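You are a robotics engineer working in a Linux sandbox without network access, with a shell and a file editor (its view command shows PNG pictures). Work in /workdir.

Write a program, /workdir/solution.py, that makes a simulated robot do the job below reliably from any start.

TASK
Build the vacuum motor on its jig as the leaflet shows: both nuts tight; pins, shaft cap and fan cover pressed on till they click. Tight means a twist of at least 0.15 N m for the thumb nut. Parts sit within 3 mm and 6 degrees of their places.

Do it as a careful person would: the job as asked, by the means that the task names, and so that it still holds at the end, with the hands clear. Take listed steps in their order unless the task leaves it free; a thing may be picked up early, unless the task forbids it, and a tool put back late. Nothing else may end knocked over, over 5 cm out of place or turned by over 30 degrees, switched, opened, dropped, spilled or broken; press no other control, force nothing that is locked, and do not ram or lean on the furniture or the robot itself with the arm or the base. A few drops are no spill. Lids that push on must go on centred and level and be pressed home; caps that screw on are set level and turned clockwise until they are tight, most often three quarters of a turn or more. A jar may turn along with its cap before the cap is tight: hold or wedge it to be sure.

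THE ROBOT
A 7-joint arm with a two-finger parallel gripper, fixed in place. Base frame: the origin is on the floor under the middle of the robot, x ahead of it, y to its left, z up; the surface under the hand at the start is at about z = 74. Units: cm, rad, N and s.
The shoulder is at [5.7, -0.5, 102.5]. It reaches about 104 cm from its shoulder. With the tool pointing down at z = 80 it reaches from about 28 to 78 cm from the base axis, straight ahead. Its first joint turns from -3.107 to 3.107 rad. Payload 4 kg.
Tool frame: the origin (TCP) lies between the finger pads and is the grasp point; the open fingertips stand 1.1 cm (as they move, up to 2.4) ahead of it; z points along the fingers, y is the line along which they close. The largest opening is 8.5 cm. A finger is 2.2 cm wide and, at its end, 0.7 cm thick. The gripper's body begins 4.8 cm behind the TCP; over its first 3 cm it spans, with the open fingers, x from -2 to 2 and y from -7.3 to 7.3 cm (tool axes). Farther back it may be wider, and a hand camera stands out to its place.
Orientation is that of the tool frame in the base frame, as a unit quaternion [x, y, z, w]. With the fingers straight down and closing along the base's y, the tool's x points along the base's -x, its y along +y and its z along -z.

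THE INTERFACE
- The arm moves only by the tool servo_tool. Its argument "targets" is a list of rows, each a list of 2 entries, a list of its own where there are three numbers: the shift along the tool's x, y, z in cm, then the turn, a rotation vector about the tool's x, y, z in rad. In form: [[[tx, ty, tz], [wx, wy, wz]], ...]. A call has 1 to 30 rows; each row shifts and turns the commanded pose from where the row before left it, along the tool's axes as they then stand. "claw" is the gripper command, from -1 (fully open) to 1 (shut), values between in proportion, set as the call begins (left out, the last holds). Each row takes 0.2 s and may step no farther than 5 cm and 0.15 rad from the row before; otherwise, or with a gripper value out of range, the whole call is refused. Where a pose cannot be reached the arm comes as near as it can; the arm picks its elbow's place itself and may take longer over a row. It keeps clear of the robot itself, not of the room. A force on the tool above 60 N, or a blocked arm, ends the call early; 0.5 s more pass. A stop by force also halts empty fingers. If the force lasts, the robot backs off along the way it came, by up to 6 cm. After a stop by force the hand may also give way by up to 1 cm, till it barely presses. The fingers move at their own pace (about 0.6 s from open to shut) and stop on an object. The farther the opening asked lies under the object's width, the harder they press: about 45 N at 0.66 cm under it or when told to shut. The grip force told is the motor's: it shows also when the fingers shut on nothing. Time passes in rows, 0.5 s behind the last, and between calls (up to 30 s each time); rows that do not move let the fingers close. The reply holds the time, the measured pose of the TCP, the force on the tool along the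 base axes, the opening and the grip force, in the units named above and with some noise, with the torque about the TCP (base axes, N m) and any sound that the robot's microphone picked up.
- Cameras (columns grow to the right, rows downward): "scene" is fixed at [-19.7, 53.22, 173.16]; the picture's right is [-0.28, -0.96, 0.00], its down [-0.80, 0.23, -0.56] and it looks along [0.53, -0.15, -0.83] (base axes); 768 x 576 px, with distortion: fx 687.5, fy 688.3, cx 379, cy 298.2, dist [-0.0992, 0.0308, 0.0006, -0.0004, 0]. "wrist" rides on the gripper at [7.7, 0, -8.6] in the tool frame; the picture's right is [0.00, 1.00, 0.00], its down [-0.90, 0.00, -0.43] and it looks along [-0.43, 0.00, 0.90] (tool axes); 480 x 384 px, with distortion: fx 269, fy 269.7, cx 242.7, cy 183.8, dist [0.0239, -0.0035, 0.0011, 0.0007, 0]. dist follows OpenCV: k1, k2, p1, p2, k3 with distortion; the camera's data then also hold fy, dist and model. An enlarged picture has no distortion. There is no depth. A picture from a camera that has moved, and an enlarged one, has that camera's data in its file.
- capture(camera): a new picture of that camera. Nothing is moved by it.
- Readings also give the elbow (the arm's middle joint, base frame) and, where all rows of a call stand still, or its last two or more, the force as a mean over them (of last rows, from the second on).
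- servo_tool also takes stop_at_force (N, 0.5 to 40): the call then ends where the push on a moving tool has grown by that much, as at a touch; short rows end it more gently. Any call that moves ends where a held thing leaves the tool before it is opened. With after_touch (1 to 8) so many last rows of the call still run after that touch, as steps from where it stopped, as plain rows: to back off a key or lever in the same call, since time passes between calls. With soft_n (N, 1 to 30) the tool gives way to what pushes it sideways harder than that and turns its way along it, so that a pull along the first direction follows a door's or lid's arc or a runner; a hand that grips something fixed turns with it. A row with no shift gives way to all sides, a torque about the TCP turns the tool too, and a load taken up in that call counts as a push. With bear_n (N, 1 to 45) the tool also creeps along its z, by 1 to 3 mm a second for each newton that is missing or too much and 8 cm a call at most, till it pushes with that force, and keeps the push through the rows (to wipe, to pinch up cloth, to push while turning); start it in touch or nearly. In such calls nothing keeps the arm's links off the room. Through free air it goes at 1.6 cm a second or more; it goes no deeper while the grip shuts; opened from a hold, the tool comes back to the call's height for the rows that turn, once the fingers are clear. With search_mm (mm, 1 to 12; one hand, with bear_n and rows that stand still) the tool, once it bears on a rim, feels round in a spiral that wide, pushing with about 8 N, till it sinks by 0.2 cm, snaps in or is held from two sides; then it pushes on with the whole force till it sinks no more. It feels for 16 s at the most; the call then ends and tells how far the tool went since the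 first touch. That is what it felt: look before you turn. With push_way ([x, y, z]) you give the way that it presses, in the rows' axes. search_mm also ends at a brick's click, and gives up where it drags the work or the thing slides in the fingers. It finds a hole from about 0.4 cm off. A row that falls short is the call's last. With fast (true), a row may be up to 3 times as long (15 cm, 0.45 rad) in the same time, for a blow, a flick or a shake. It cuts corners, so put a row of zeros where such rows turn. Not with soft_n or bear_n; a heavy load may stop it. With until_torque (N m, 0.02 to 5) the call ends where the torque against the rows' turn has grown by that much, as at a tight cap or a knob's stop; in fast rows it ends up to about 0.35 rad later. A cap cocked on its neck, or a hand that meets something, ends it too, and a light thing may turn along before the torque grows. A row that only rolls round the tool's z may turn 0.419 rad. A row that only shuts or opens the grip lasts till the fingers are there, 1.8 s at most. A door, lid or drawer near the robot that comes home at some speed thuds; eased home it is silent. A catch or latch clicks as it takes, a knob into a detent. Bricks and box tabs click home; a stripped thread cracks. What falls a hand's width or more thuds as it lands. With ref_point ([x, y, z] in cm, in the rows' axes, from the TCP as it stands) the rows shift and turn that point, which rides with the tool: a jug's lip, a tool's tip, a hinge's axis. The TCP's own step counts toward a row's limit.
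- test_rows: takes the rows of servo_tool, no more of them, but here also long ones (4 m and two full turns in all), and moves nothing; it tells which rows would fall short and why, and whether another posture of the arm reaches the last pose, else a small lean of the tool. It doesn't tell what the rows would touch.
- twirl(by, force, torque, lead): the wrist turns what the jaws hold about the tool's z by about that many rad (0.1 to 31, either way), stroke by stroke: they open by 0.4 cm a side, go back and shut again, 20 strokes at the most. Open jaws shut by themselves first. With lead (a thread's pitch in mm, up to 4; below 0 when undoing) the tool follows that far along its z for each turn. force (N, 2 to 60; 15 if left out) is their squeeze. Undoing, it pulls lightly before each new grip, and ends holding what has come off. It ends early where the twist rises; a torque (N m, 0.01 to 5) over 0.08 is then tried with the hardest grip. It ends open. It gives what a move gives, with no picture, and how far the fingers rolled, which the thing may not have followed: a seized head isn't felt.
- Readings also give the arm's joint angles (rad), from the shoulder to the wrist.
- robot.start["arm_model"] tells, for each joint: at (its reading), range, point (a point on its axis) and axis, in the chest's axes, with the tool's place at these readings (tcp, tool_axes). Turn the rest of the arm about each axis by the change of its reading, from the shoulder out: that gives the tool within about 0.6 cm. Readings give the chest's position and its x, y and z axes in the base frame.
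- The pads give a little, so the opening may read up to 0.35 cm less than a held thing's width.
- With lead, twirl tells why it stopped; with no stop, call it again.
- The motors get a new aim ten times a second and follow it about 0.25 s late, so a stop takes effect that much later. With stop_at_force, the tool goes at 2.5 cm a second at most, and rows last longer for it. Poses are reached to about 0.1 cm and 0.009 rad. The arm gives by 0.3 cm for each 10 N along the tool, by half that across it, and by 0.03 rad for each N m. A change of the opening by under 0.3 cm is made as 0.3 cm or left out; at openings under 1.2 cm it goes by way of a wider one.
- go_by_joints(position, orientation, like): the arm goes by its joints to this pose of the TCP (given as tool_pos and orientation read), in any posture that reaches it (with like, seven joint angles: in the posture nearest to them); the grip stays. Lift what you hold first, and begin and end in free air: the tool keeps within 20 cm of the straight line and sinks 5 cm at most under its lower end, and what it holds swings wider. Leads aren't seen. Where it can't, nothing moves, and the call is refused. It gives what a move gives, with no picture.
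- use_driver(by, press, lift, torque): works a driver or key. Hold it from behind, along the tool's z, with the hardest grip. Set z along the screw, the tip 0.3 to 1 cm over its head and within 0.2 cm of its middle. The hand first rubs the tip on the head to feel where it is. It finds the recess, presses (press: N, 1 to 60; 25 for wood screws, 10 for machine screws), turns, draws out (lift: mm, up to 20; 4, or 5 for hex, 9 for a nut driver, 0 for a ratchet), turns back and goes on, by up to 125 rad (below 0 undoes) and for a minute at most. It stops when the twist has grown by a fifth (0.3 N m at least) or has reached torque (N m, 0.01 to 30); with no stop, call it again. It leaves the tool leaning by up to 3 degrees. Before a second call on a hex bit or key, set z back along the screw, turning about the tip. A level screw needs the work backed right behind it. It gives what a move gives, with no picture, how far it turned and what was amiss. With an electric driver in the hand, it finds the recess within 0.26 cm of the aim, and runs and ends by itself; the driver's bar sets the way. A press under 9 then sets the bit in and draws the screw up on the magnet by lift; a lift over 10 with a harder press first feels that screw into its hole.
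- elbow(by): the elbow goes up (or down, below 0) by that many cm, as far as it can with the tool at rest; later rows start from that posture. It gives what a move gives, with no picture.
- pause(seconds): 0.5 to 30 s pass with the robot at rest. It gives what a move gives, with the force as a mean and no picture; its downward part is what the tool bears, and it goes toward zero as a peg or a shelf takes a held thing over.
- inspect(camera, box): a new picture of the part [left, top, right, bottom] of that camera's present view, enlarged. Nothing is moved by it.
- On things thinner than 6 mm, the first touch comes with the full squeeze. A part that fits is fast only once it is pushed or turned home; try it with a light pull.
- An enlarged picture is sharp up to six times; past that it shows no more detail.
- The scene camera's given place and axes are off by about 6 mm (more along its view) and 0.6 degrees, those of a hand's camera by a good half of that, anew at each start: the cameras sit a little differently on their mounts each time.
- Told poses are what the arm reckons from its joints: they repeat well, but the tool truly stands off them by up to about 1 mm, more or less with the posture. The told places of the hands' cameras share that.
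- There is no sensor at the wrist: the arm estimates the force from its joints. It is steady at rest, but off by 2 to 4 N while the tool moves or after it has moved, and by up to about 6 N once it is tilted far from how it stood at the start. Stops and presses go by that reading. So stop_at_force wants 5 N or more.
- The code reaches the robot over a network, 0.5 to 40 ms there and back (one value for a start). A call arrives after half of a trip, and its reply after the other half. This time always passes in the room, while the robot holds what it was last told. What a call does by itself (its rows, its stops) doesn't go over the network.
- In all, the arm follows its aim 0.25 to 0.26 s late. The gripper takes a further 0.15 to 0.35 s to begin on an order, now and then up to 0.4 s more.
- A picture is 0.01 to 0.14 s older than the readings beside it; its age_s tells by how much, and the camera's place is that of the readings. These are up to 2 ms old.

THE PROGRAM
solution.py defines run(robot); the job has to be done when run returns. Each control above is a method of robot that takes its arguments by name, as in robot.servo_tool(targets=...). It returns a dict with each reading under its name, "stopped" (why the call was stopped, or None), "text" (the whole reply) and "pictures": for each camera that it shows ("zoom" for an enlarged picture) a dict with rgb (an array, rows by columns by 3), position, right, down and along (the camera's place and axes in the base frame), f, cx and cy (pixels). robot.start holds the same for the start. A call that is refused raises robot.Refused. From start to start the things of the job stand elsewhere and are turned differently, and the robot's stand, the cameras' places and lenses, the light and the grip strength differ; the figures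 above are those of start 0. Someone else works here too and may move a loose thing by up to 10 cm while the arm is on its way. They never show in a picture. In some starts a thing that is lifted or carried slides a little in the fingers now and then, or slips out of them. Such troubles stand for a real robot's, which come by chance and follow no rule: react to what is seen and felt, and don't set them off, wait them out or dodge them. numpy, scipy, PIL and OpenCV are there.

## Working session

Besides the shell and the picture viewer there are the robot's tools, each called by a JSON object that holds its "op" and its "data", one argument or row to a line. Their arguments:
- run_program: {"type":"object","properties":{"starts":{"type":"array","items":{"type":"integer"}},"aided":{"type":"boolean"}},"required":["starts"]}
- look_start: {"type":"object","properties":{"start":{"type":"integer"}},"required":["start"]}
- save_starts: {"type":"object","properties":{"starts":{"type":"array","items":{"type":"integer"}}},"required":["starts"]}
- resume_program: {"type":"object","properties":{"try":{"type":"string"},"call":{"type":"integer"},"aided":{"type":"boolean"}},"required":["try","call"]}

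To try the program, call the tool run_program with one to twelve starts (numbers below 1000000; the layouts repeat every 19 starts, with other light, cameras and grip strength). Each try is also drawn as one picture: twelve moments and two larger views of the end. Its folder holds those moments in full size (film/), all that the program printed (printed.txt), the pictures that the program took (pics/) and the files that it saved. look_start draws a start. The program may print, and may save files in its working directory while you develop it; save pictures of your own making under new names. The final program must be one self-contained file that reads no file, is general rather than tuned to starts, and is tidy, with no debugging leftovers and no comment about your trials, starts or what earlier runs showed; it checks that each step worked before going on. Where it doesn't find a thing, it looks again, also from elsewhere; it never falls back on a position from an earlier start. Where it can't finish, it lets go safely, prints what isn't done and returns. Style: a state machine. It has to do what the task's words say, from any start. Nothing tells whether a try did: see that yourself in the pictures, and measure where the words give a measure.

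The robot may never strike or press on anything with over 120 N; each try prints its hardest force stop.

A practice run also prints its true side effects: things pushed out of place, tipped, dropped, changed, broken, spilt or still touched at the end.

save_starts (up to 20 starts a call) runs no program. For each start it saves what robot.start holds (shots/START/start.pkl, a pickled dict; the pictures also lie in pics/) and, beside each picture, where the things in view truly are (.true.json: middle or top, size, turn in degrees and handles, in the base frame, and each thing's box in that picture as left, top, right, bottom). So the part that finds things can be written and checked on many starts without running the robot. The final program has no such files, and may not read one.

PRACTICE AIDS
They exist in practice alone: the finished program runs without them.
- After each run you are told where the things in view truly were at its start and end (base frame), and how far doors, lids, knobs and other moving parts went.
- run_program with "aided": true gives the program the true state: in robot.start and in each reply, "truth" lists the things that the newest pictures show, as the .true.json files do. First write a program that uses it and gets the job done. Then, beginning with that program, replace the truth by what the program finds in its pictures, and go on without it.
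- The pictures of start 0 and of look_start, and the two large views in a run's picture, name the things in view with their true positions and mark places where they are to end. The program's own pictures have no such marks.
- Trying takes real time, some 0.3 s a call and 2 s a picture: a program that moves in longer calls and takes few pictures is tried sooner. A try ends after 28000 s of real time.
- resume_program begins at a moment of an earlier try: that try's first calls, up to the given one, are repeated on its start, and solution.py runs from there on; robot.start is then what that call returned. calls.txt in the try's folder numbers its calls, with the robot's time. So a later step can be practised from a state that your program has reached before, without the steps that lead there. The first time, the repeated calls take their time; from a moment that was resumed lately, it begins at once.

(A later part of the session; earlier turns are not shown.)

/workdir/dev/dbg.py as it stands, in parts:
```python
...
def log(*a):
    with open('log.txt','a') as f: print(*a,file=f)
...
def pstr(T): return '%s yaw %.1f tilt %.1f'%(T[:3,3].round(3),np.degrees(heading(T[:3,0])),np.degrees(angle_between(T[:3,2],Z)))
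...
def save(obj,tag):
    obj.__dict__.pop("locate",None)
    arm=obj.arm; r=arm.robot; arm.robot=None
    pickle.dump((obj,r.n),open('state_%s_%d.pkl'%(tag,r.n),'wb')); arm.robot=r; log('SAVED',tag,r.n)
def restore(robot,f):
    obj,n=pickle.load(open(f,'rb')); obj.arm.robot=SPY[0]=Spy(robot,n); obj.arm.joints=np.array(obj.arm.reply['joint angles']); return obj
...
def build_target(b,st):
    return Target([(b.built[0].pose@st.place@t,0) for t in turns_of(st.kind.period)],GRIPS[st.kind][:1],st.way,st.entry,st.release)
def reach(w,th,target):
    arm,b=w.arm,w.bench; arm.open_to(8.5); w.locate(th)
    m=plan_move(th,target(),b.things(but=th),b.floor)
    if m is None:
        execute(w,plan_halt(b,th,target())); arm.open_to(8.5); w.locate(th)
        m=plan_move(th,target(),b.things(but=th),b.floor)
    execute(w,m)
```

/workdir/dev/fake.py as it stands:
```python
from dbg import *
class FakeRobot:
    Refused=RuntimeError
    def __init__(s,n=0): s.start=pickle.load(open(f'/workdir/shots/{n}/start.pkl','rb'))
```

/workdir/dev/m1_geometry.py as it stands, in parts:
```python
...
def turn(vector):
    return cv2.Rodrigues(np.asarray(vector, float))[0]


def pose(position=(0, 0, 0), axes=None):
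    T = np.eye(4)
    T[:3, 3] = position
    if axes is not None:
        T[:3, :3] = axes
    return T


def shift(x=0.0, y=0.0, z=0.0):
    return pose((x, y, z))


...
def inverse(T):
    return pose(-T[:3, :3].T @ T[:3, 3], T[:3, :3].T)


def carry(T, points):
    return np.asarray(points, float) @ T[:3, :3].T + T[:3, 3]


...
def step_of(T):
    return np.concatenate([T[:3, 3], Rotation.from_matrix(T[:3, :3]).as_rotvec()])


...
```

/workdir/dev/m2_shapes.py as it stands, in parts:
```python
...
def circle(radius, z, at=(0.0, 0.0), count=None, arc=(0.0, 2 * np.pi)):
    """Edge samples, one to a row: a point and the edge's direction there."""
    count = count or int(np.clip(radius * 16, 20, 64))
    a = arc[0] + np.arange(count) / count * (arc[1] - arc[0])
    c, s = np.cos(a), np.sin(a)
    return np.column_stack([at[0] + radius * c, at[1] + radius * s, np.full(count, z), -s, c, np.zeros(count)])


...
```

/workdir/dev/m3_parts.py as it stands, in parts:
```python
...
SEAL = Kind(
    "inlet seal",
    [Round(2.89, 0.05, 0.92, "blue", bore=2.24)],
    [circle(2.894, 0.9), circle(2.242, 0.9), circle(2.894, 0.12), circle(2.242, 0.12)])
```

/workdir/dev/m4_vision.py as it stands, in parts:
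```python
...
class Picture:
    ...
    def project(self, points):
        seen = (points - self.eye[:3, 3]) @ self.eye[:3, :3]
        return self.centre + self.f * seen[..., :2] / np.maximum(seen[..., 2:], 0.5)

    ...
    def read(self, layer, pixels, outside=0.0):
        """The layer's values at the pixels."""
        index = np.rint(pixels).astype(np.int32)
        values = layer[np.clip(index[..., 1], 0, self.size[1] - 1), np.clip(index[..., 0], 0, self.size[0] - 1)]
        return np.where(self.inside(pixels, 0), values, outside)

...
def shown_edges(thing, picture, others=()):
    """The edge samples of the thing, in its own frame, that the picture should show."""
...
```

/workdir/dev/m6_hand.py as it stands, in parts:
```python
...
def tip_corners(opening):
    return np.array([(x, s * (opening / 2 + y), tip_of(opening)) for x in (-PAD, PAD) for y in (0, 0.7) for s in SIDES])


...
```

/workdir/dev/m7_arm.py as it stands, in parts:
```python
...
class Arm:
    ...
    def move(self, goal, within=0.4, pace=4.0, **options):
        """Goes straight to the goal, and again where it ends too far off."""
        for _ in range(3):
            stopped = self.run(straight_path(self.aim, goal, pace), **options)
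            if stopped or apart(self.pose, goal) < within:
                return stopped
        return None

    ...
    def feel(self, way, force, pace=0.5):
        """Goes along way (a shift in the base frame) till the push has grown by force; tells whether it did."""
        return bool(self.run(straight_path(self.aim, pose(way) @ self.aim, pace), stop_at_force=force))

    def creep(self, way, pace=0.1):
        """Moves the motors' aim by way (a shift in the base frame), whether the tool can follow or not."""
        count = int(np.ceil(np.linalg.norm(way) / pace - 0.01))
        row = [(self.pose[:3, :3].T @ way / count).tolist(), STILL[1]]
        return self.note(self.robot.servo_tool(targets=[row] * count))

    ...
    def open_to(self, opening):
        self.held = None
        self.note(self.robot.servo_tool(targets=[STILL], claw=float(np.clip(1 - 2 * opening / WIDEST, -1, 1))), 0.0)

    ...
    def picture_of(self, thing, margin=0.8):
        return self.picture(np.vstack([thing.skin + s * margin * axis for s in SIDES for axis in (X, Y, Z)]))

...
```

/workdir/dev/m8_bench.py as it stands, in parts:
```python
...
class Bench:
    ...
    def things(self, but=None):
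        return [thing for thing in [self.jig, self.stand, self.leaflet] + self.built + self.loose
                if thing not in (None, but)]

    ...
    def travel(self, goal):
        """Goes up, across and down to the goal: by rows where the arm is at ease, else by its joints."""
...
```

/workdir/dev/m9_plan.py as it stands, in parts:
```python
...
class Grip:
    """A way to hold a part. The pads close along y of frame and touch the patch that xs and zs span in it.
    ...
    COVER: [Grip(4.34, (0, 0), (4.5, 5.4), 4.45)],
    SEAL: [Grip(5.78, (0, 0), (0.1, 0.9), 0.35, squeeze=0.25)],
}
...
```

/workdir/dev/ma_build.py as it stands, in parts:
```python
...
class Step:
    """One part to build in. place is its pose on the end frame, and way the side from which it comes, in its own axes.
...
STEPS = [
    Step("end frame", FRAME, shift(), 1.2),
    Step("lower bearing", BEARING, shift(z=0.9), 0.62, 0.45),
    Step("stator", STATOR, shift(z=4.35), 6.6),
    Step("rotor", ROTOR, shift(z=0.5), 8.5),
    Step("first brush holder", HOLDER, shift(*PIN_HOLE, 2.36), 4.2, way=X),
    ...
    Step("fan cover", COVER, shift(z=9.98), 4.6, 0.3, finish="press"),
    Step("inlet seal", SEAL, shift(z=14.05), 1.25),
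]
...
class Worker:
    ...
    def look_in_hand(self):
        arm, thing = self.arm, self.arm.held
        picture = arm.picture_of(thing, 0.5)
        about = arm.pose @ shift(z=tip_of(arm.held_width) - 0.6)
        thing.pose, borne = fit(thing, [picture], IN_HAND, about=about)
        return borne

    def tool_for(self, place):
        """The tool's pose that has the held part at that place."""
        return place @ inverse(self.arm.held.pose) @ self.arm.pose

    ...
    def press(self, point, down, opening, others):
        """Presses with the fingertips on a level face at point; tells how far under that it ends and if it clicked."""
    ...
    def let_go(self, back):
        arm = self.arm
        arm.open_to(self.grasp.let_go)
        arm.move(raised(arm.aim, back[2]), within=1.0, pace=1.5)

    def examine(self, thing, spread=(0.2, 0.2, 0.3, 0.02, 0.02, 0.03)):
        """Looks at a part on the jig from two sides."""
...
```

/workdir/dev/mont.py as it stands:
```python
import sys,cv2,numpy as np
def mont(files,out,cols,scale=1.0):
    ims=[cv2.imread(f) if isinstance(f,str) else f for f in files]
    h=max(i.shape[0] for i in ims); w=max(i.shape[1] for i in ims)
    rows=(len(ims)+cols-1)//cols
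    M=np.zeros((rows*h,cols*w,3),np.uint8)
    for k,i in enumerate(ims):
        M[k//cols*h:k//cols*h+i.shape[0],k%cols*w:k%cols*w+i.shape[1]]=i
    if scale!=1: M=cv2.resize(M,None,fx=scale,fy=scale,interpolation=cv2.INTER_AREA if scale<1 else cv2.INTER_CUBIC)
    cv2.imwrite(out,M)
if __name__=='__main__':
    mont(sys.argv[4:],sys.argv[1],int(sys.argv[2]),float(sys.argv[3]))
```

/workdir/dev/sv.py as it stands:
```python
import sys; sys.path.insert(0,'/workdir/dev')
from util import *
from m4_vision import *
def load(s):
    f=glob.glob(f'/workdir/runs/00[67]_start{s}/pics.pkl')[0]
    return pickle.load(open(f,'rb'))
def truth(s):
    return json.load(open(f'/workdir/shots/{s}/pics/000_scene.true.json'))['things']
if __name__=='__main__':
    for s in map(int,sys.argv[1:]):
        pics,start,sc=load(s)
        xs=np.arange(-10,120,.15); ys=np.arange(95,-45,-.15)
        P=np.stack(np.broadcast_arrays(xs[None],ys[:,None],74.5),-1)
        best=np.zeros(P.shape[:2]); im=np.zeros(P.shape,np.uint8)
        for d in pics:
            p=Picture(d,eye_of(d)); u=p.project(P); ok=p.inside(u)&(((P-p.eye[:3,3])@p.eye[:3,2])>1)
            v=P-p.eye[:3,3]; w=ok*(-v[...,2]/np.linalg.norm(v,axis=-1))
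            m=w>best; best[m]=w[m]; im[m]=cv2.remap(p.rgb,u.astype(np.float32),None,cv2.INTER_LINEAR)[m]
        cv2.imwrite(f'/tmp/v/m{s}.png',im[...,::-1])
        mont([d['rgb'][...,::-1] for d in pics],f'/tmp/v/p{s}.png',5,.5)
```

View /tmp/v/a.png

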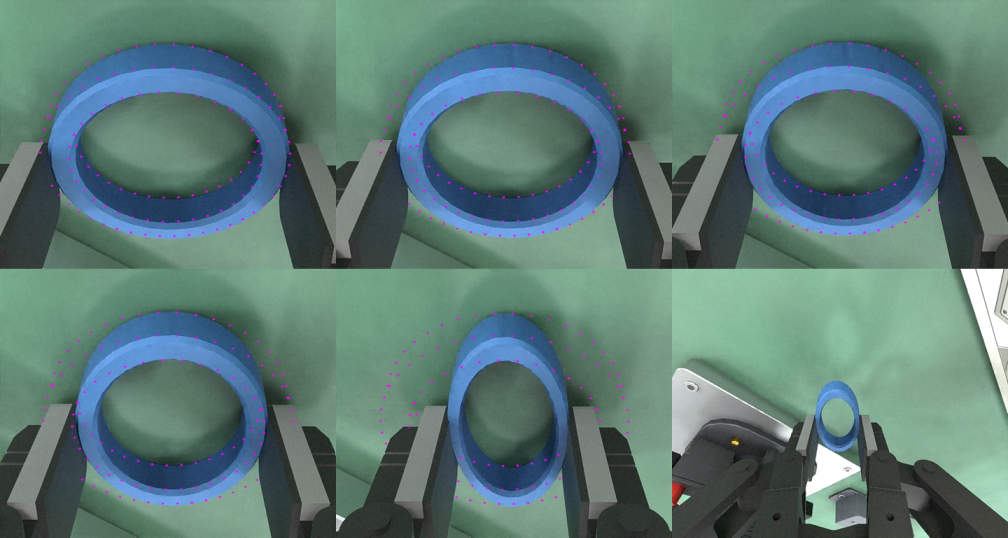

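```bash
cd /workdir; python - <<'EOF'
s=open('dev/m9_plan.py').read()
s=s.replace("SEAL: [Grip(5.78, (0, 0), (0.1, 0.9), 0.35, squeeze=0.25)],","SEAL: [Grip(0.92, (0, 0), (0.1, 0.9), 0.5, shift(y=2.42))],")
open('dev/m9_plan.py','w').write(s)
s=open('dev/ma_build.py').read()
s=s.replace('Step("inlet seal", SEAL, shift(z=14.05), 1.25)','Step("inlet seal", SEAL, shift(z=14.2), 1.28, 0.92)')
open('dev/ma_build.py','w').write(s)
EOF
cat > solution.py <<'EOF'
import sys; sys.path.insert(0,'/workdir/dev')
from dbg import *
MA.print=log
def run(robot):
    w=restore(robot,'/workdir/runs/026_start0/state_p16_757.pkl'); arm,b=w.arm,w.bench
    th=[t for t in b.loose if t.kind is SEAL][0]
    reach(w,th,lambda:build_target(b,STEPS[17])); b.loose.remove(th); b.built.append(th); goal=th.pose
    w.examine(th,(.2,.2,.6,.05,.05,0)); log('REL',pstr(inverse(goal)@th.pose)); save(w,'s17')
    w.press(carry(goal,[0,0,.95]),1.0,4.6,b.things(but=th)); th.pose=goal; arm.open_to(8.5)
    w.examine(th); log('REL',pstr(inverse(goal)@th.pose)); save(w,'p17')
EOF
```

```text
(no output)
```

{"op": "resume_program", "data": {
  "try": "026_start0",
  "call": 757
}}

```text
start 0: the program ran to its end; ended at 1852 s after 50 calls; force stops 0; side effects: none; picture: runs/029_start0/film.png
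truly, at the start (base frame, cm): end frame middle [25.2, 42.9, 79.8], turned -14.0 degrees; wound stator middle [13.8, 56.0, 76.3], turned -139.0 degrees; wound rotor middle [55.9, 0.4, 76.0], turned -8.0 degrees; fan bracket middle [23.2, 70.0, 75.5], turned -80.0 degrees; shaft spacer middle [35.6, 48.5, 74.5], turned -54.0 degrees; fan impeller middle [40.8, 56.9, 75.0], turned -44.0 degrees; flanged collar middle [48.6, 22.7, 74.5], turned -15.0 degrees; inlet seal middle [54.6, 43.1, 74.5], turned 122.0 degrees; motor bearing middle [35.4, 21.6, 74.4], turned 52.0 degrees; brush holder middle [29.1, 31.4, 74.7], turned 56.0 degrees; motor bearing middle [67.5, -3.2, 74.4], turned 170.0 degrees; brush holder middle [48.9, 46.7, 74.7], turned -140.0 degrees; shaft cap middle [62.3, 38.0, 74.7], turned 169.0 degrees; fan cover middle [80.7, 10.7, 76.7], turned -14.0 degrees; lock pin middle [67.4, 5.3, 74.6], turned -108.0 degrees; lock pin middle [54.7, 48.3, 74.6], turned 79.0 degrees
truly, at the end (base frame, cm): end frame middle [46.3, 35.0, 81.2], turned -45.0 degrees; wound stator middle [46.3, 35.0, 82.1], turned 135.0 degrees; fan bracket middle [46.3, 35.0, 85.1], turned -45.0 degrees; fan impeller middle [46.3, 35.0, 88.7], turned -60.0 degrees; flanged collar middle [46.3, 35.0, 88.3], turned 75.0 degrees; inlet seal middle [46.1, 34.8, 91.0], turned 45.0 degrees; brush holder middle [49.3, 32.0, 78.5], turned -45.0 degrees; brush holder middle [43.3, 38.0, 78.5], turned 134.0 degrees; shaft cap middle [46.3, 35.0, 89.9], turned -176.0 degrees; fan cover middle [46.3, 35.0, 88.2], turned 14.0 degrees; lock pin middle [43.0, 38.3, 79.4], turned 135.0 degrees; leaflet middle [71.6, 53.0, 87.3], turned -51.0 degrees
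```

```bash
cd /workdir; d=$(ls -d runs/*_start0 | tail -1); echo $d; grep -v "servo 3  t" $d/log.txt | cut -c1-150; cd $d; python ../../dev/mont.py /tmp/v/a.png 2 0.6 fits/*.png
```

```text
runs/029_start0
#758 servo 1 {'claw': -1.0} t 1756.4 [46.86, 23.4, 99.9] F [-2.0, 2.6, 0.8] o 8.52 q   
#759 servo 11  t 1759.5 [50.64, 39.49, 92.8] F [-0.4, 0.0, -0.2] o 8.52 q   
FIT f0760_01 inlet seal step [-0.062 -0.01   0.014  0.     0.     0.   ] borne 0.83 [54.62  43.069 73.962] yaw 0.0 tilt 0.0
=== MOVE inlet seal cost 1.53 [46.378 35.139 89.643] yaw -74.9 tilt 0.0
#761 servo 2  t 1762.2 [50.67, 39.46, 95.8] F [-1.1, 0.4, -0.8] o 8.52 q   
#762 go_by 0 {'like': [0.69, 0.98, 0.0, 0.57, 0.0, 1.59, 0.61]} t 1765.1 [57.02, 42.47, 95.72] F [-1.9, 0.7, 0.5] o 8.52 q [0.7, 1.0, -0.0, 0.6, 0.0, 
#763 servo 5  t 1766.6 [56.98, 42.43, 80.91] F [-1.4, 1.8, -0.3] o 8.52 q   
#764 servo 1 {'claw': 0.55} t 1768.1 [56.97, 42.43, 80.91] F [-1.4, 1.7, -0.3] o 1.89 q   
FIT f0765_02 inlet seal step [ 0.023  0.011  0.003 -0.     0.    -0.   ] borne 0.80 [54.643 43.08  73.965] yaw 0.0 tilt 0.0
#766 servo 2 {'stop_at_force': 15} t 1770.0 [57.0, 42.54, 78.47] F [-0.4, -0.2, 1.2] o 1.89 q   
#767 servo 5 {'stop_at_force': 12} t 1771.5 [57.03, 42.48, 76.87] F [0.9, 0.6, 0.1] o 1.89 q   
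#768 servo 1 {'claw': 1.0} t 1772.7 [57.03, 42.5, 76.96] F [0.6, 2.4, 0.4] o 0.85 q   
#769 servo 2  t 1773.6 [57.02, 42.47, 80.01] F [0.6, 0.6, 1.0] o 0.85 q   
FIT f0770_03 inlet seal step [ 0.154  0.    -0.21   0.006 -0.03   0.004] borne 0.67 [54.746 43.113 77.212] yaw -0.3 tilt 1.7
SAVED held 770
#771 servo 16  t 1777.6 [46.16, 32.68, 95.7] F [-1.3, 1.0, -0.5] o 0.85 q   
FIT f0772_04 inlet seal step [ 0.007  0.011 -0.024  0.003 -0.008  0.001] borne 0.71 [46.325 35.106 92.958] yaw -74.8 tilt 0.5
#775 servo 4 {'stop_at_force': 10} t 1781.3 [46.23, 32.64, 93.67] F [-0.2, -1.9, 6.2] o 0.85 q   
#776 servo 5 {'bear_n': 12, 'push_way': [-0.04, -0.01, 1.0]} t 1782.9 [46.24, 32.61, 93.65] F [-1.5, -2.9, 11.4] o 0.85 q   
   TEXT wrist_force: [-1.5, -2.9, 11.4] / mean force: [-1.31, -2.75, 10.7] / wrist_torque: [-0.17, -0.02, 0.01] / grip_force: 44.6 / stops so far: 1, 
#777 servo 2 {'bear_n': 12, 'push_way': [-0.04, -0.01, 1.0], 'search_mm': 3} t 1798.2 [46.11, 32.1, 93.34] F [-0.2, 1.5, -0.1] o 0.85 q [0.8, 0.5, 0.2
   TEXT wrist_force: [-0.2, 1.5, -0.1] / mean force: [-0.52, -0.17, 8.21] / wrist_torque: [-0.19, -0.17, 0.03] / grip_force: 44.2 / the tool went sinc
HEIGHT 1.0464010290218164
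#778 servo 1 {'claw': 0.67} t 1799.3 [46.14, 32.04, 93.38] F [-1.1, 0.9, -0.6] o 1.44 q   
#779 servo 4  t 1800.6 [46.12, 32.0, 97.38] F [-1.4, 0.3, -1.1] o 1.44 q   
#780 servo 8  t 1802.9 [36.58, 36.92, 98.35] F [-1.2, 1.2, -0.3] o 1.44 q   
#782 go_by 0 {'like': [0.86, 0.43, 0.25, 1.81, -0.15, 0.97, 0.2]} t 1809.4 [36.68, 26.15, 90.88] F [-0.8, 0.8, -0.3] o 1.44 q [0.9, 0.4, 0.2, 1.8, -0.
#783 go_by 0 {'like': [0.13, 0.42, 0.0, 1.8, -0.83, 1.04, 1.97]} t 1815.2 [46.73, 25.13, 98.31] F [-2.0, 1.7, -0.8] o 1.44 q [0.1, 0.4, 0.0, 1.8, -0.8
FIT f0784_05 inlet seal step [-0.026  0.027  0.317  0.023  0.035 -0.   ] borne 0.41 [46.335 35.178 89.96 ] yaw -74.9 tilt 2.4
REL [-0.048 -0.031  0.317] yaw -0.0 tilt 2.4
SAVED s17 784
#785 servo 8  t 1818.4 [46.4, 35.1, 97.75] F [-1.5, 0.5, 0.5] o 1.44 q   
#786 servo 1 {'claw': -0.08} t 1819.5 [46.4, 35.08, 97.76] F [-1.1, 0.5, -0.4] o 4.64 q   
#787 servo 2 {'stop_at_force': 10} t 1821.6 [46.31, 35.09, 94.35] F [-1.3, 0.6, 1.4] o 4.64 q   
#788 servo 8 {'stop_at_force': 8} t 1823.2 [46.41, 35.13, 93.97] F [-1.1, 0.5, 3.2] o 4.64 q [0.9, 0.6, 0.2, 1.3, -0.2, 1.2, 0.8] stopped in row 5: th
press 1.24 [-2.0, 1.2, 5.7] None
press 1.22 [-1.8, 0.2, 10.2] None
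press 1.21 [-2.0, 0.8, 14.7] None
press 1.2 [-2.9, -0.1, 19.3] None
press 1.2 [-3.5, -1.0, 25.5] None
press 1.08 [-2.6, 0.2, 24.7] None
press 1.06 [-3.3, -0.4, 27.9] None
press 0.96 [-0.9, -0.1, 32.0] None
press 0.95 [-2.3, -1.2, 36.2] None
press 0.94 [-3.1, -1.9, 40.8] None
press 0.92 [-3.9, -2.9, 45.2] None
press 0.91 [-5.0, -3.9, 49.9] None
#801 servo 6  t 1840.3 [46.68, 35.09, 93.72] F [-0.3, 1.0, 0.2] o 4.64 q [0.8, 0.6, 0.2, 1.3, -0.1, 1.2, 0.8] stopped in row 6: the held thing left th
#802 servo 2  t 1841.3 [46.64, 35.14, 97.69] F [-1.2, 1.4, 0.0] o 4.64 q   
#803 servo 1 {'claw': -1.0} t 1842.6 [46.65, 35.14, 97.69] F [-1.1, 1.5, 0.0] o 8.52 q   
#804 servo 16  t 1847.3 [36.42, 36.96, 98.3] F [-0.1, 0.2, -0.9] o 8.52 q   
#806 servo 20  t 1852.0 [46.78, 25.16, 98.32] F [-1.3, 1.6, -0.8] o 8.52 q   
FIT f0807_06 inlet seal step [-0.161 -0.31   0.625  0.007 -0.005  0.   ] borne 0.56 [46.219 34.833 90.268] yaw -74.9 tilt 0.5
REL [ 0.255 -0.233  0.625] yaw 0.0 tilt 0.5
SAVED p17 807
```

View /tmp/v/a.png

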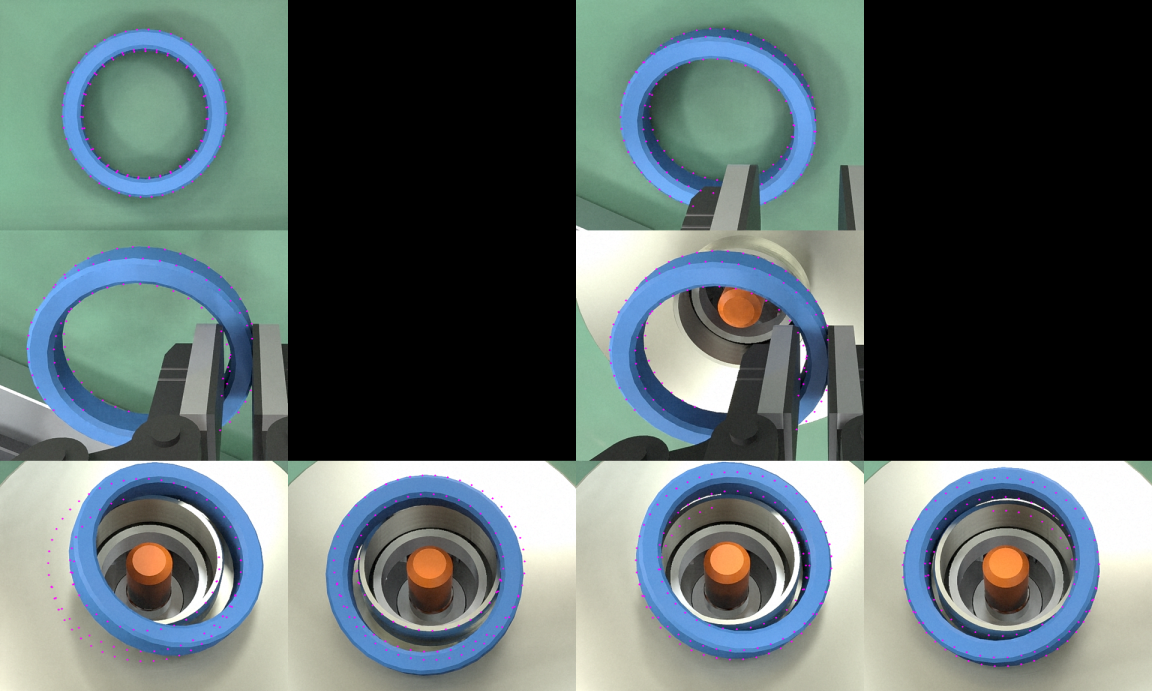

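```bash
cd /workdir/dev; cat meas.py; cat > look.py <<'EOF'
from dbg import *
# look.py out scale pkl... : overlays drawn after enlarging
def big(p,things,k=2,others=()):
    im=cv2.resize(np.ascontiguousarray((255*(p.rgb[...,::-1]/255.)**.8).astype(np.uint8)),None,fx=k,fy=k,interpolation=cv2.INTER_CUBIC)
    for t in things:
        E=shown_edges(t,p,others)
        for u in (p.project(carry(t.pose,E[:,:3]))+.5)*k-.5: cv2.circle(im,(int(round(u[0]*8)),int(round(u[1]*8))),9,(255,0,255),-1,cv2.LINE_AA,3)
    return im
if __name__=='__main__':
    ims=[]
    for f in sys.argv[3:]:
        th,ps,sp,ot,ab=pickle.load(open(f,'rb')); ims+=[big(p,[th],float(sys.argv[2]),[o for o in ot if o is not th]) for p in ps]
    cv2.imwrite(sys.argv[1],np.hstack(ims))
EOF
python look.py /tmp/v/a.png 1.7 ../runs/029_start0/fits/f0765_02.pkl ../runs/029_start0/fits/f0770_03.pkl
```

```text
from util import *
from old_vision import *
from scipy.optimize import least_squares
L=pickle.load(open('/workdir/runs/005_start0/pics.pkl','rb'))
try: DELTA=np.load('/workdir/dev/delta0.npy')
except Exception: DELTA=np.zeros(6)
def pics(tag,L=L,delta=None): return [Picture(p,eye_of(p)@nudge(DELTA if delta is None else delta)) for p in L if p['tag']==tag]
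def orth(p,T,xr,yr,s,ex=X,ey=-Y,o=(0,0,0),**k):
    return ortho({'rgb':p.rgb},carry(T,o),T[:3,:3]@ex,T[:3,:3]@ey,xr,yr,s,pf=lambda _,P:p.project(P),**k)
def draw(p,T,E,sc=1,gamma=.8,vis=None):
    im=cv2.resize((255*(p.rgb[...,::-1]/255.)**gamma).astype(np.uint8),None,fx=sc,fy=sc,interpolation=cv2.INTER_CUBIC)
    for k,u in enumerate((p.project(carry(T,E[:,:3]))+.5)*sc-.5):
        if np.abs(u).max()<5000 and (vis is None or vis[k]): cv2.circle(im,(int(round(u[0]*8)),int(round(u[1]*8))),7,(255,0,255),-1,cv2.LINE_AA,3)
    return im
def fitdims(build,par,free,P,T0,pose_free=(0,1,5),reach=(6,4,3,2,2,1.5),perview=0.03,out='/tmp/v/a.png',cols=3,show=None,sc=1):
    """build(par)->(solids,edges,cyls); per-view small shifts absorb arm error"""
    par=dict(par); x=np.concatenate([[par[k] for k in free],np.zeros(len(pose_free)),np.zeros(3*len(P))]); nf=len(free); npf=len(pose_free)
    def un(x):
        q=dict(par); q.update(zip(free,x[:nf])); d=np.zeros(6); d[list(pose_free)]=x[nf:nf+npf]
        T=pose(T0[:3,3]+d[:3],turn(d[3:])@T0[:3,:3]); return q,T,[pose(s)@T for s in x[nf+npf:].reshape(-1,3)]
    def edges(m,T,p):
        eye=carry(inverse(T),p.eye[:3,3]); return np.vstack([m[1]]+[flanks(c,eye) for c in m[2]]),eye
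    for r in reach:
        q,T,Ts=un(x); m=build(q); obs=[]
        for p,Tv in zip(P,Ts):
            E,eye=edges(m,Tv,p); W=carry(Tv,E[:,:3]); u=p.project(W); n=p.normals(W,E[:,3:]@Tv[:3,:3].T)
            ok=in_sight(m[0],E[:,:3],eye)&p.inside(u,4); d,w=p.edge_offsets(u,n,r); obs.append((u+d[:,None]*n,n,w*ok,ok))
        def res(x):
            q,T,Ts=un(x); m=build(q)
            return np.concatenate([((p.project(carry(Tv,edges(m,Tv,p)[0][:,:3]))-o[0])*o[1]).sum(1)*np.sqrt(o[2]) for p,Tv,o in zip(P,Ts,obs)]+[x[nf+npf:]/perview*2,(x[:nf]-[par[k] for k in free])*1.0])
        x=least_squares(res,x,loss='cauchy',f_scale=r/3,max_nfev=8).x
    q,T,Ts=un(x); m=build(q)
    print({k:round(float(q[k]),3) for k in free},'pos',T[:3,3].round(3),'yaw',np.degrees(heading(T[:3,0])).round(2),'views',np.abs(x[nf+npf:]).max().round(3))
    ims=[draw(p,Tv,edges(m,Tv,p)[0],sc,vis=o[3]) for p,Tv,o in zip(P,Ts,obs)]
    if show is not None: ims=[ims[i] for i in show]
    if out: mont(ims,out,cols)
    return q,T,ims
```

View /tmp/v/a.png

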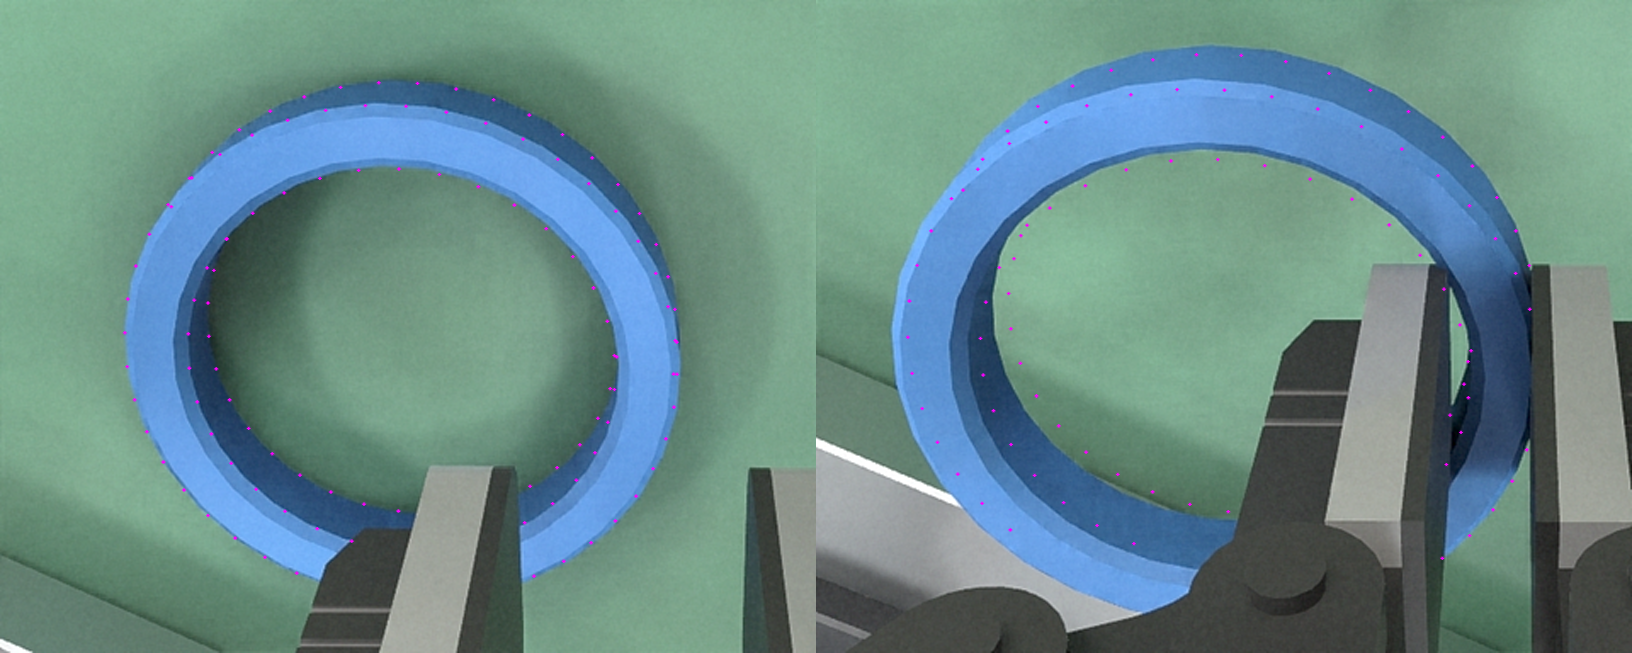

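```bash
cd /workdir/dev; cat > t1.py <<'EOF'
from look import *
ims=[]
for f in ('f0770_03','f0772_04'):
    th,ps,sp,ot,ab=pickle.load(open('../runs/029_start0/fits/%s.pkl'%f,'rb'))
    if f=='f0770_03': rel=inverse(ab)@th.pose
    th.pose=ab@rel
    T,bn=V.fit(th,ps,np.array([.15,.1,.1,.1,.06,.04]),ot,ab); print(step_of(inverse(ab)@T@inverse(th.pose)@ab),bn,pstr(T)); th.pose=T
    ims.append(big(ps[0],[th],1.5))
cv2.imwrite('/tmp/v/a.png',np.hstack(ims))
EOF
python t1.py
```

```text
[ 0.099  0.021 -0.031  0.055 -0.022  0.016] 0.7880250320829892 [54.708 43.109 77.152] yaw -0.9 tilt 3.4
[ 0.096  0.018 -0.03   0.055 -0.025  0.016] 0.8157091206099264 [46.304 35.15  92.863] yaw -75.4 tilt 3.0
```

View /tmp/v/a.png

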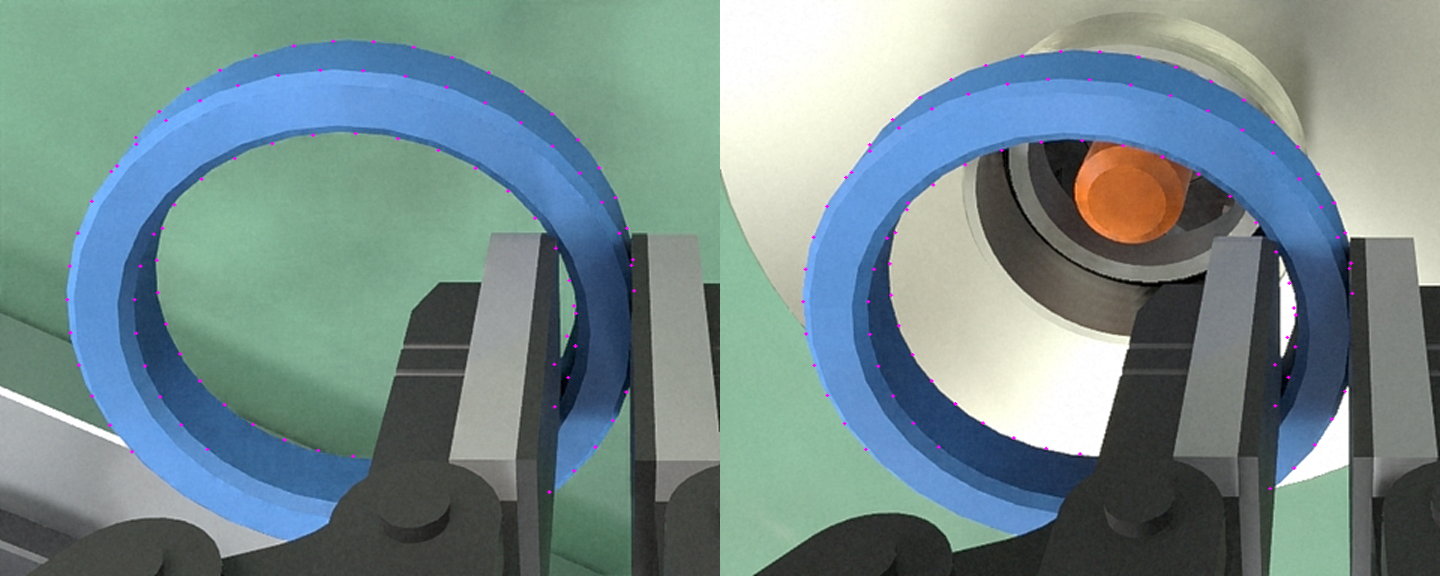

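```bash
cd /workdir; cat > solution.py <<'EOF'
import sys; sys.path.insert(0,'/workdir/dev')
from dbg import *
from look import big
MA.print=log
MA.IN_HAND=np.array([.15,.08,.1,.08,.05,.03])
def run(robot):
    w=restore(robot,'/workdir/runs/029_start0/state_held_770.pkl'); arm,b=w.arm,w.bench
    th=arm.held; cov=b.built[-1]
    goal=pose([46.39,35.135,89.643],turn(Z*np.radians(-75)))
    w.look_in_hand()
    b.travel(w.tool_for(shift(z=3.3)@goal)); w.look_in_hand(); w.look_in_hand()
    arm.move(w.tool_for(shift(z=2.4)@goal),pace=.5); arm.move(w.tool_for(shift(z=1.7)@goal),pace=.4)
    def rel(tag): log(tag,pstr(inverse(goal)@th.pose),arm.reply['wrist_force'],'tip %.2f'%(carry(arm.pose,tip_corners(.85))[:,2].min()-90.95))
    rel('over'); cv2.imwrite('g0.png',big(arm.picture_of(th),[th],1))
    arm.feel(-Z*.85,8,.2); rel('felt'); cv2.imwrite('g1.png',big(arm.picture_of(th),[th],1))
    for k in range(2):
        if th.pose[2,3]-goal[2,3]<1.0: break
        arm.creep(-Z*.3); rel('creep')
    cv2.imwrite('g2.png',big(arm.picture_of(th),[th],1))
    w.let_go(4*Z); b.loose.remove(th); b.built.append(th); th.pose=shift(z=.6)@goal
    w.examine(th,(.2,.2,.6,.08,.08,0)); log('REL',pstr(inverse(goal)@th.pose)); save(w,'s17')
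    w.press(carry(goal,[0,0,.95]),1.2,4.6,b.things(but=th)); th.pose=goal; arm.open_to(8.5)
    w.examine(th,(.2,.2,.6,.08,.08,0)); log('REL',pstr(inverse(goal)@th.pose)); save(w,'p17')
EOF
```

```text
(no output)
```

{"op": "resume_program", "data": {
  "try": "029_start0",
  "call": 770
}}

```text
start 0: the program ran to its end; ended at 1846 s after 44 calls; force stops 0; side effects: none; picture: runs/030_start0/film.png
truly, at the start (base frame, cm): end frame middle [25.2, 42.9, 79.8], turned -14.0 degrees; wound stator middle [13.8, 56.0, 76.3], turned -139.0 degrees; wound rotor middle [55.9, 0.4, 76.0], turned -8.0 degrees; fan bracket middle [23.2, 70.0, 75.5], turned -80.0 degrees; shaft spacer middle [35.6, 48.5, 74.5], turned -54.0 degrees; fan impeller middle [40.8, 56.9, 75.0], turned -44.0 degrees; flanged collar middle [48.6, 22.7, 74.5], turned -15.0 degrees; inlet seal middle [54.6, 43.1, 74.5], turned 122.0 degrees; motor bearing middle [35.4, 21.6, 74.4], turned 52.0 degrees; brush holder middle [29.1, 31.4, 74.7], turned 56.0 degrees; motor bearing middle [67.5, -3.2, 74.4], turned 170.0 degrees; brush holder middle [48.9, 46.7, 74.7], turned -140.0 degrees; shaft cap middle [62.3, 38.0, 74.7], turned 169.0 degrees; fan cover middle [80.7, 10.7, 76.7], turned -14.0 degrees; lock pin middle [67.4, 5.3, 74.6], turned -108.0 degrees; lock pin middle [54.7, 48.3, 74.6], turned 79.0 degrees
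truly, at the end (base frame, cm): end frame middle [46.3, 35.0, 81.2], turned -45.0 degrees; wound stator middle [46.3, 35.1, 82.1], turned 135.0 degrees; fan bracket middle [46.3, 35.0, 85.1], turned -45.0 degrees; fan impeller middle [46.3, 35.1, 88.7], turned -60.0 degrees; flanged collar middle [46.4, 35.1, 88.3], turned 75.0 degrees; inlet seal middle [46.4, 35.1, 90.3], turned 45.0 degrees; brush holder middle [49.3, 32.1, 78.5], turned -45.0 degrees; brush holder middle [43.3, 38.0, 78.5], turned 135.0 degrees; shaft cap middle [46.3, 35.1, 89.9], turned -176.0 degrees; fan cover middle [46.3, 35.0, 88.2], turned 15.0 degrees; lock pin middle [43.0, 38.3, 79.4], turned 135.0 degrees; leaflet middle [71.6, 53.0, 87.3], turned -51.0 degrees
```

```bash
cd /workdir; d=$(ls -d runs/*_start0 | tail -1); echo $d; grep -v "^#.* q   $" $d/log.txt | cut -c1-150; cd $d; python ../../dev/mont.py /tmp/v/a.png 2 0.6 g1.png g2.png $(ls fits/*.png | tail -2)
```

```text
runs/030_start0
FIT f0771_01 inlet seal step [0.009 0.022 0.049 0.028 0.005 0.002] borne 0.77 [54.731 43.13  77.24 ] yaw -0.3 tilt 2.4
FIT f0773_02 inlet seal step [-0.011 -0.002  0.039  0.007  0.    -0.001] borne 0.78 [46.246 35.156 92.89 ] yaw -74.9 tilt 0.5
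FIT f0774_03 inlet seal step [-0.006 -0.002  0.027  0.004  0.001 -0.   ] borne 0.79 [46.248 35.141 92.865] yaw -74.9 tilt 0.7
over [-0.04  -0.023  1.673] yaw 0.1 tilt 0.2 [-0.7, 0.1, 1.1] tip 0.76
felt [-0.074 -0.023  1.236] yaw 0.1 tilt 0.4 [-2.2, -0.6, 6.9] tip 0.32
creep [-0.016  0.008  1.234] yaw 0.1 tilt 0.5 [-3.3, -1.5, 11.8] tip 0.31
creep [0.098 0.044 0.885] yaw 0.1 tilt 0.3 [-2.8, -3.2, 10.7] tip -0.03
#787 go_by 0 {'like': [0.87, 0.42, 0.26, 1.79, -0.16, 0.99, 0.21]} t 1795.9 [36.83, 26.4, 91.4] F [-1.6, 1.1, 0.0] o 1.44 q [0.9, 0.4, 0.3, 1.8, -0.1,
#788 go_by 0 {'like': [0.13, 0.41, 0.0, 1.79, -0.82, 1.05, 1.95]} t 1801.6 [46.84, 25.17, 98.96] F [-2.6, 2.0, -0.9] o 1.44 q [0.1, 0.4, -0.1, 1.8, -0
FIT f0789_04 inlet seal step [ 0.042 -0.062  0.324  0.028 -0.006  0.   ] borne 0.88 [46.435 35.087 90.567] yaw -75.0 tilt 1.7
REL [0.058 0.031 0.924] yaw 0.0 tilt 1.7
SAVED s17 789
#793 servo 9 {'stop_at_force': 8} t 1810.0 [46.41, 35.14, 93.62] F [-0.4, 0.7, 1.2] o 4.64 q [0.8, 0.6, 0.2, 1.3, -0.1, 1.2, 0.8] stopped in row 7: th
press 0.86 [-1.1, 0.0, 5.1] None
press 0.85 [-0.7, -0.8, 9.5] None
press 0.76 [-2.4, -2.0, 11.1] None
press 0.52 [-2.9, -1.8, 12.9] None
press 0.29 [-3.1, -2.0, 13.7] None
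press 0.25 [-3.3, -2.8, 17.9] None
press 0.24 [-3.9, -3.3, 21.0] None
press 0.2 [-5.0, -4.3, 25.7] None
press 0.17 [-6.2, -5.0, 30.7] None
press 0.16 [-7.0, -6.0, 35.6] None
press 0.15 [-7.7, -6.9, 40.2] None
press 0.14 [-8.5, -7.7, 44.7] None
press 0.13 [-9.4, -8.5, 49.2] None
#808 servo 2  t 1827.9 [46.37, 35.1, 96.69] F [-0.5, -0.6, 1.3] o 4.52 q [0.8, 0.6, 0.2, 1.3, -0.1, 1.3, 0.8] stopped in row 2: the held thing left th
#812 go_by 0 {'like': [0.87, 0.43, 0.25, 1.81, -0.15, 0.97, 0.2]} t 1840.0 [36.66, 26.21, 90.87] F [-0.3, 1.4, 0.2] o 8.52 q [0.9, 0.4, 0.3, 1.8, -0.2
#813 go_by 0 {'like': [0.13, 0.42, 0.0, 1.8, -0.83, 1.04, 1.97]} t 1845.8 [46.84, 25.07, 98.33] F [-1.3, 1.7, -0.9] o 8.52 q [0.1, 0.4, 0.0, 1.8, -0.8
FIT f0814_05 inlet seal step [ 0.058 -0.032  0.188  0.003 -0.003 -0.   ] borne 0.88 [46.449 35.105 89.831] yaw -75.0 tilt 0.2
REL [0.045 0.049 0.188] yaw 0.0 tilt 0.2
SAVED p17 814
```

View /tmp/v/a.png

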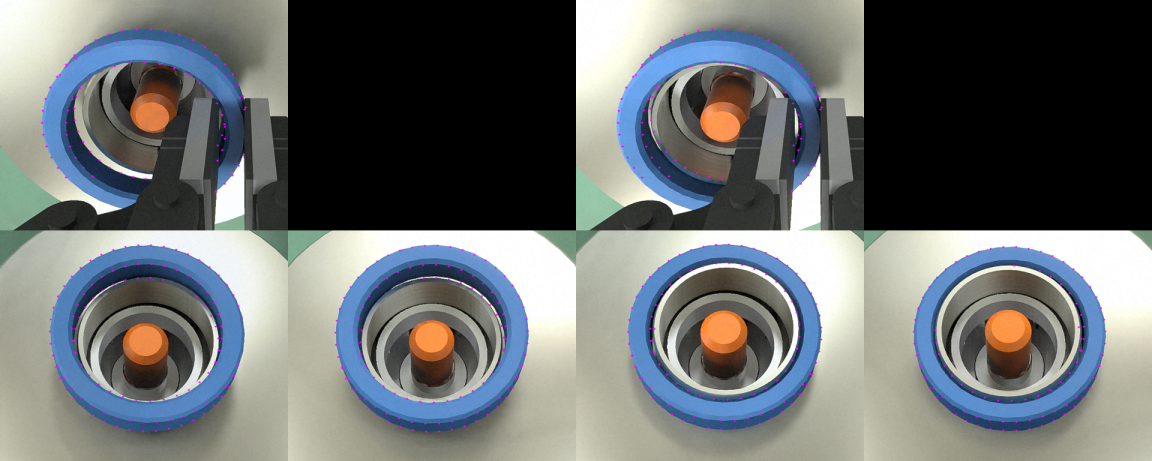

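```bash
cd /workdir
python - <<'EOF'
import json
for s in (0,1,5):
    for c in ('scene','wrist'):
        d=json.load(open(f'/workdir/shots/{s}/pics/000_{c}.true.json'))
        print(s,c,[t for t in d['things'] if 'leaf' in t['name']])
EOF
cat dev/tf.py; ls runs/009_start3 runs/010_start0; grep -c . runs/006_start0/calls.txt
```

```text
0 scene []
0 wrist []
1 scene []
1 wrist []
5 scene []
5 wrist []
from fake import *
import glob
from sv import truth
def report(b,s):
    tr=truth(s); out=[]
    for th in b.loose:
        tt=[np.array(x['centre']) for x in tr if x['name']==NAMES.get(th.kind)]
        d=min([np.linalg.norm(th.middle-c) for c in tt]+[99])
        if d>.7: out.append('%s%s'%(th.kind.name,th.middle.round(1)))
    print(s,'odd',out,'missing',[k.name for k in b.missing],'leaf',b.leaflet and carry(inverse(b.jig.pose),b.leaflet.pose[:3,3]).round(1),b.leaflet and np.degrees(heading(b.leaflet.pose[:3,0])).round())
if __name__=='__main__':
  for s in map(int,sys.argv[1:]):
    P=pickle.load(open(sorted(glob.glob(f'/workdir/runs/*_start{s}/sweep.pkl'))[-1],'rb'))
    b=Bench(Arm(FakeRobot(s))); t=time.time()
    b.find_fixtures(P); b.find_missing(P); b.map_table(P); print(time.time()-t); report(b,s)
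runs/009_start3:
calls.txt
film
film.png
log.txt
pics
printed.txt
solution.py
sweep.pkl

runs/010_start0:
calls.txt
film
film.png
fits
log.txt
pics
printed.txt
solution.py
state_s0_102.pkl
state_survey_68.pkl
state_touch_78.pkl
sweep.pkl
33
```

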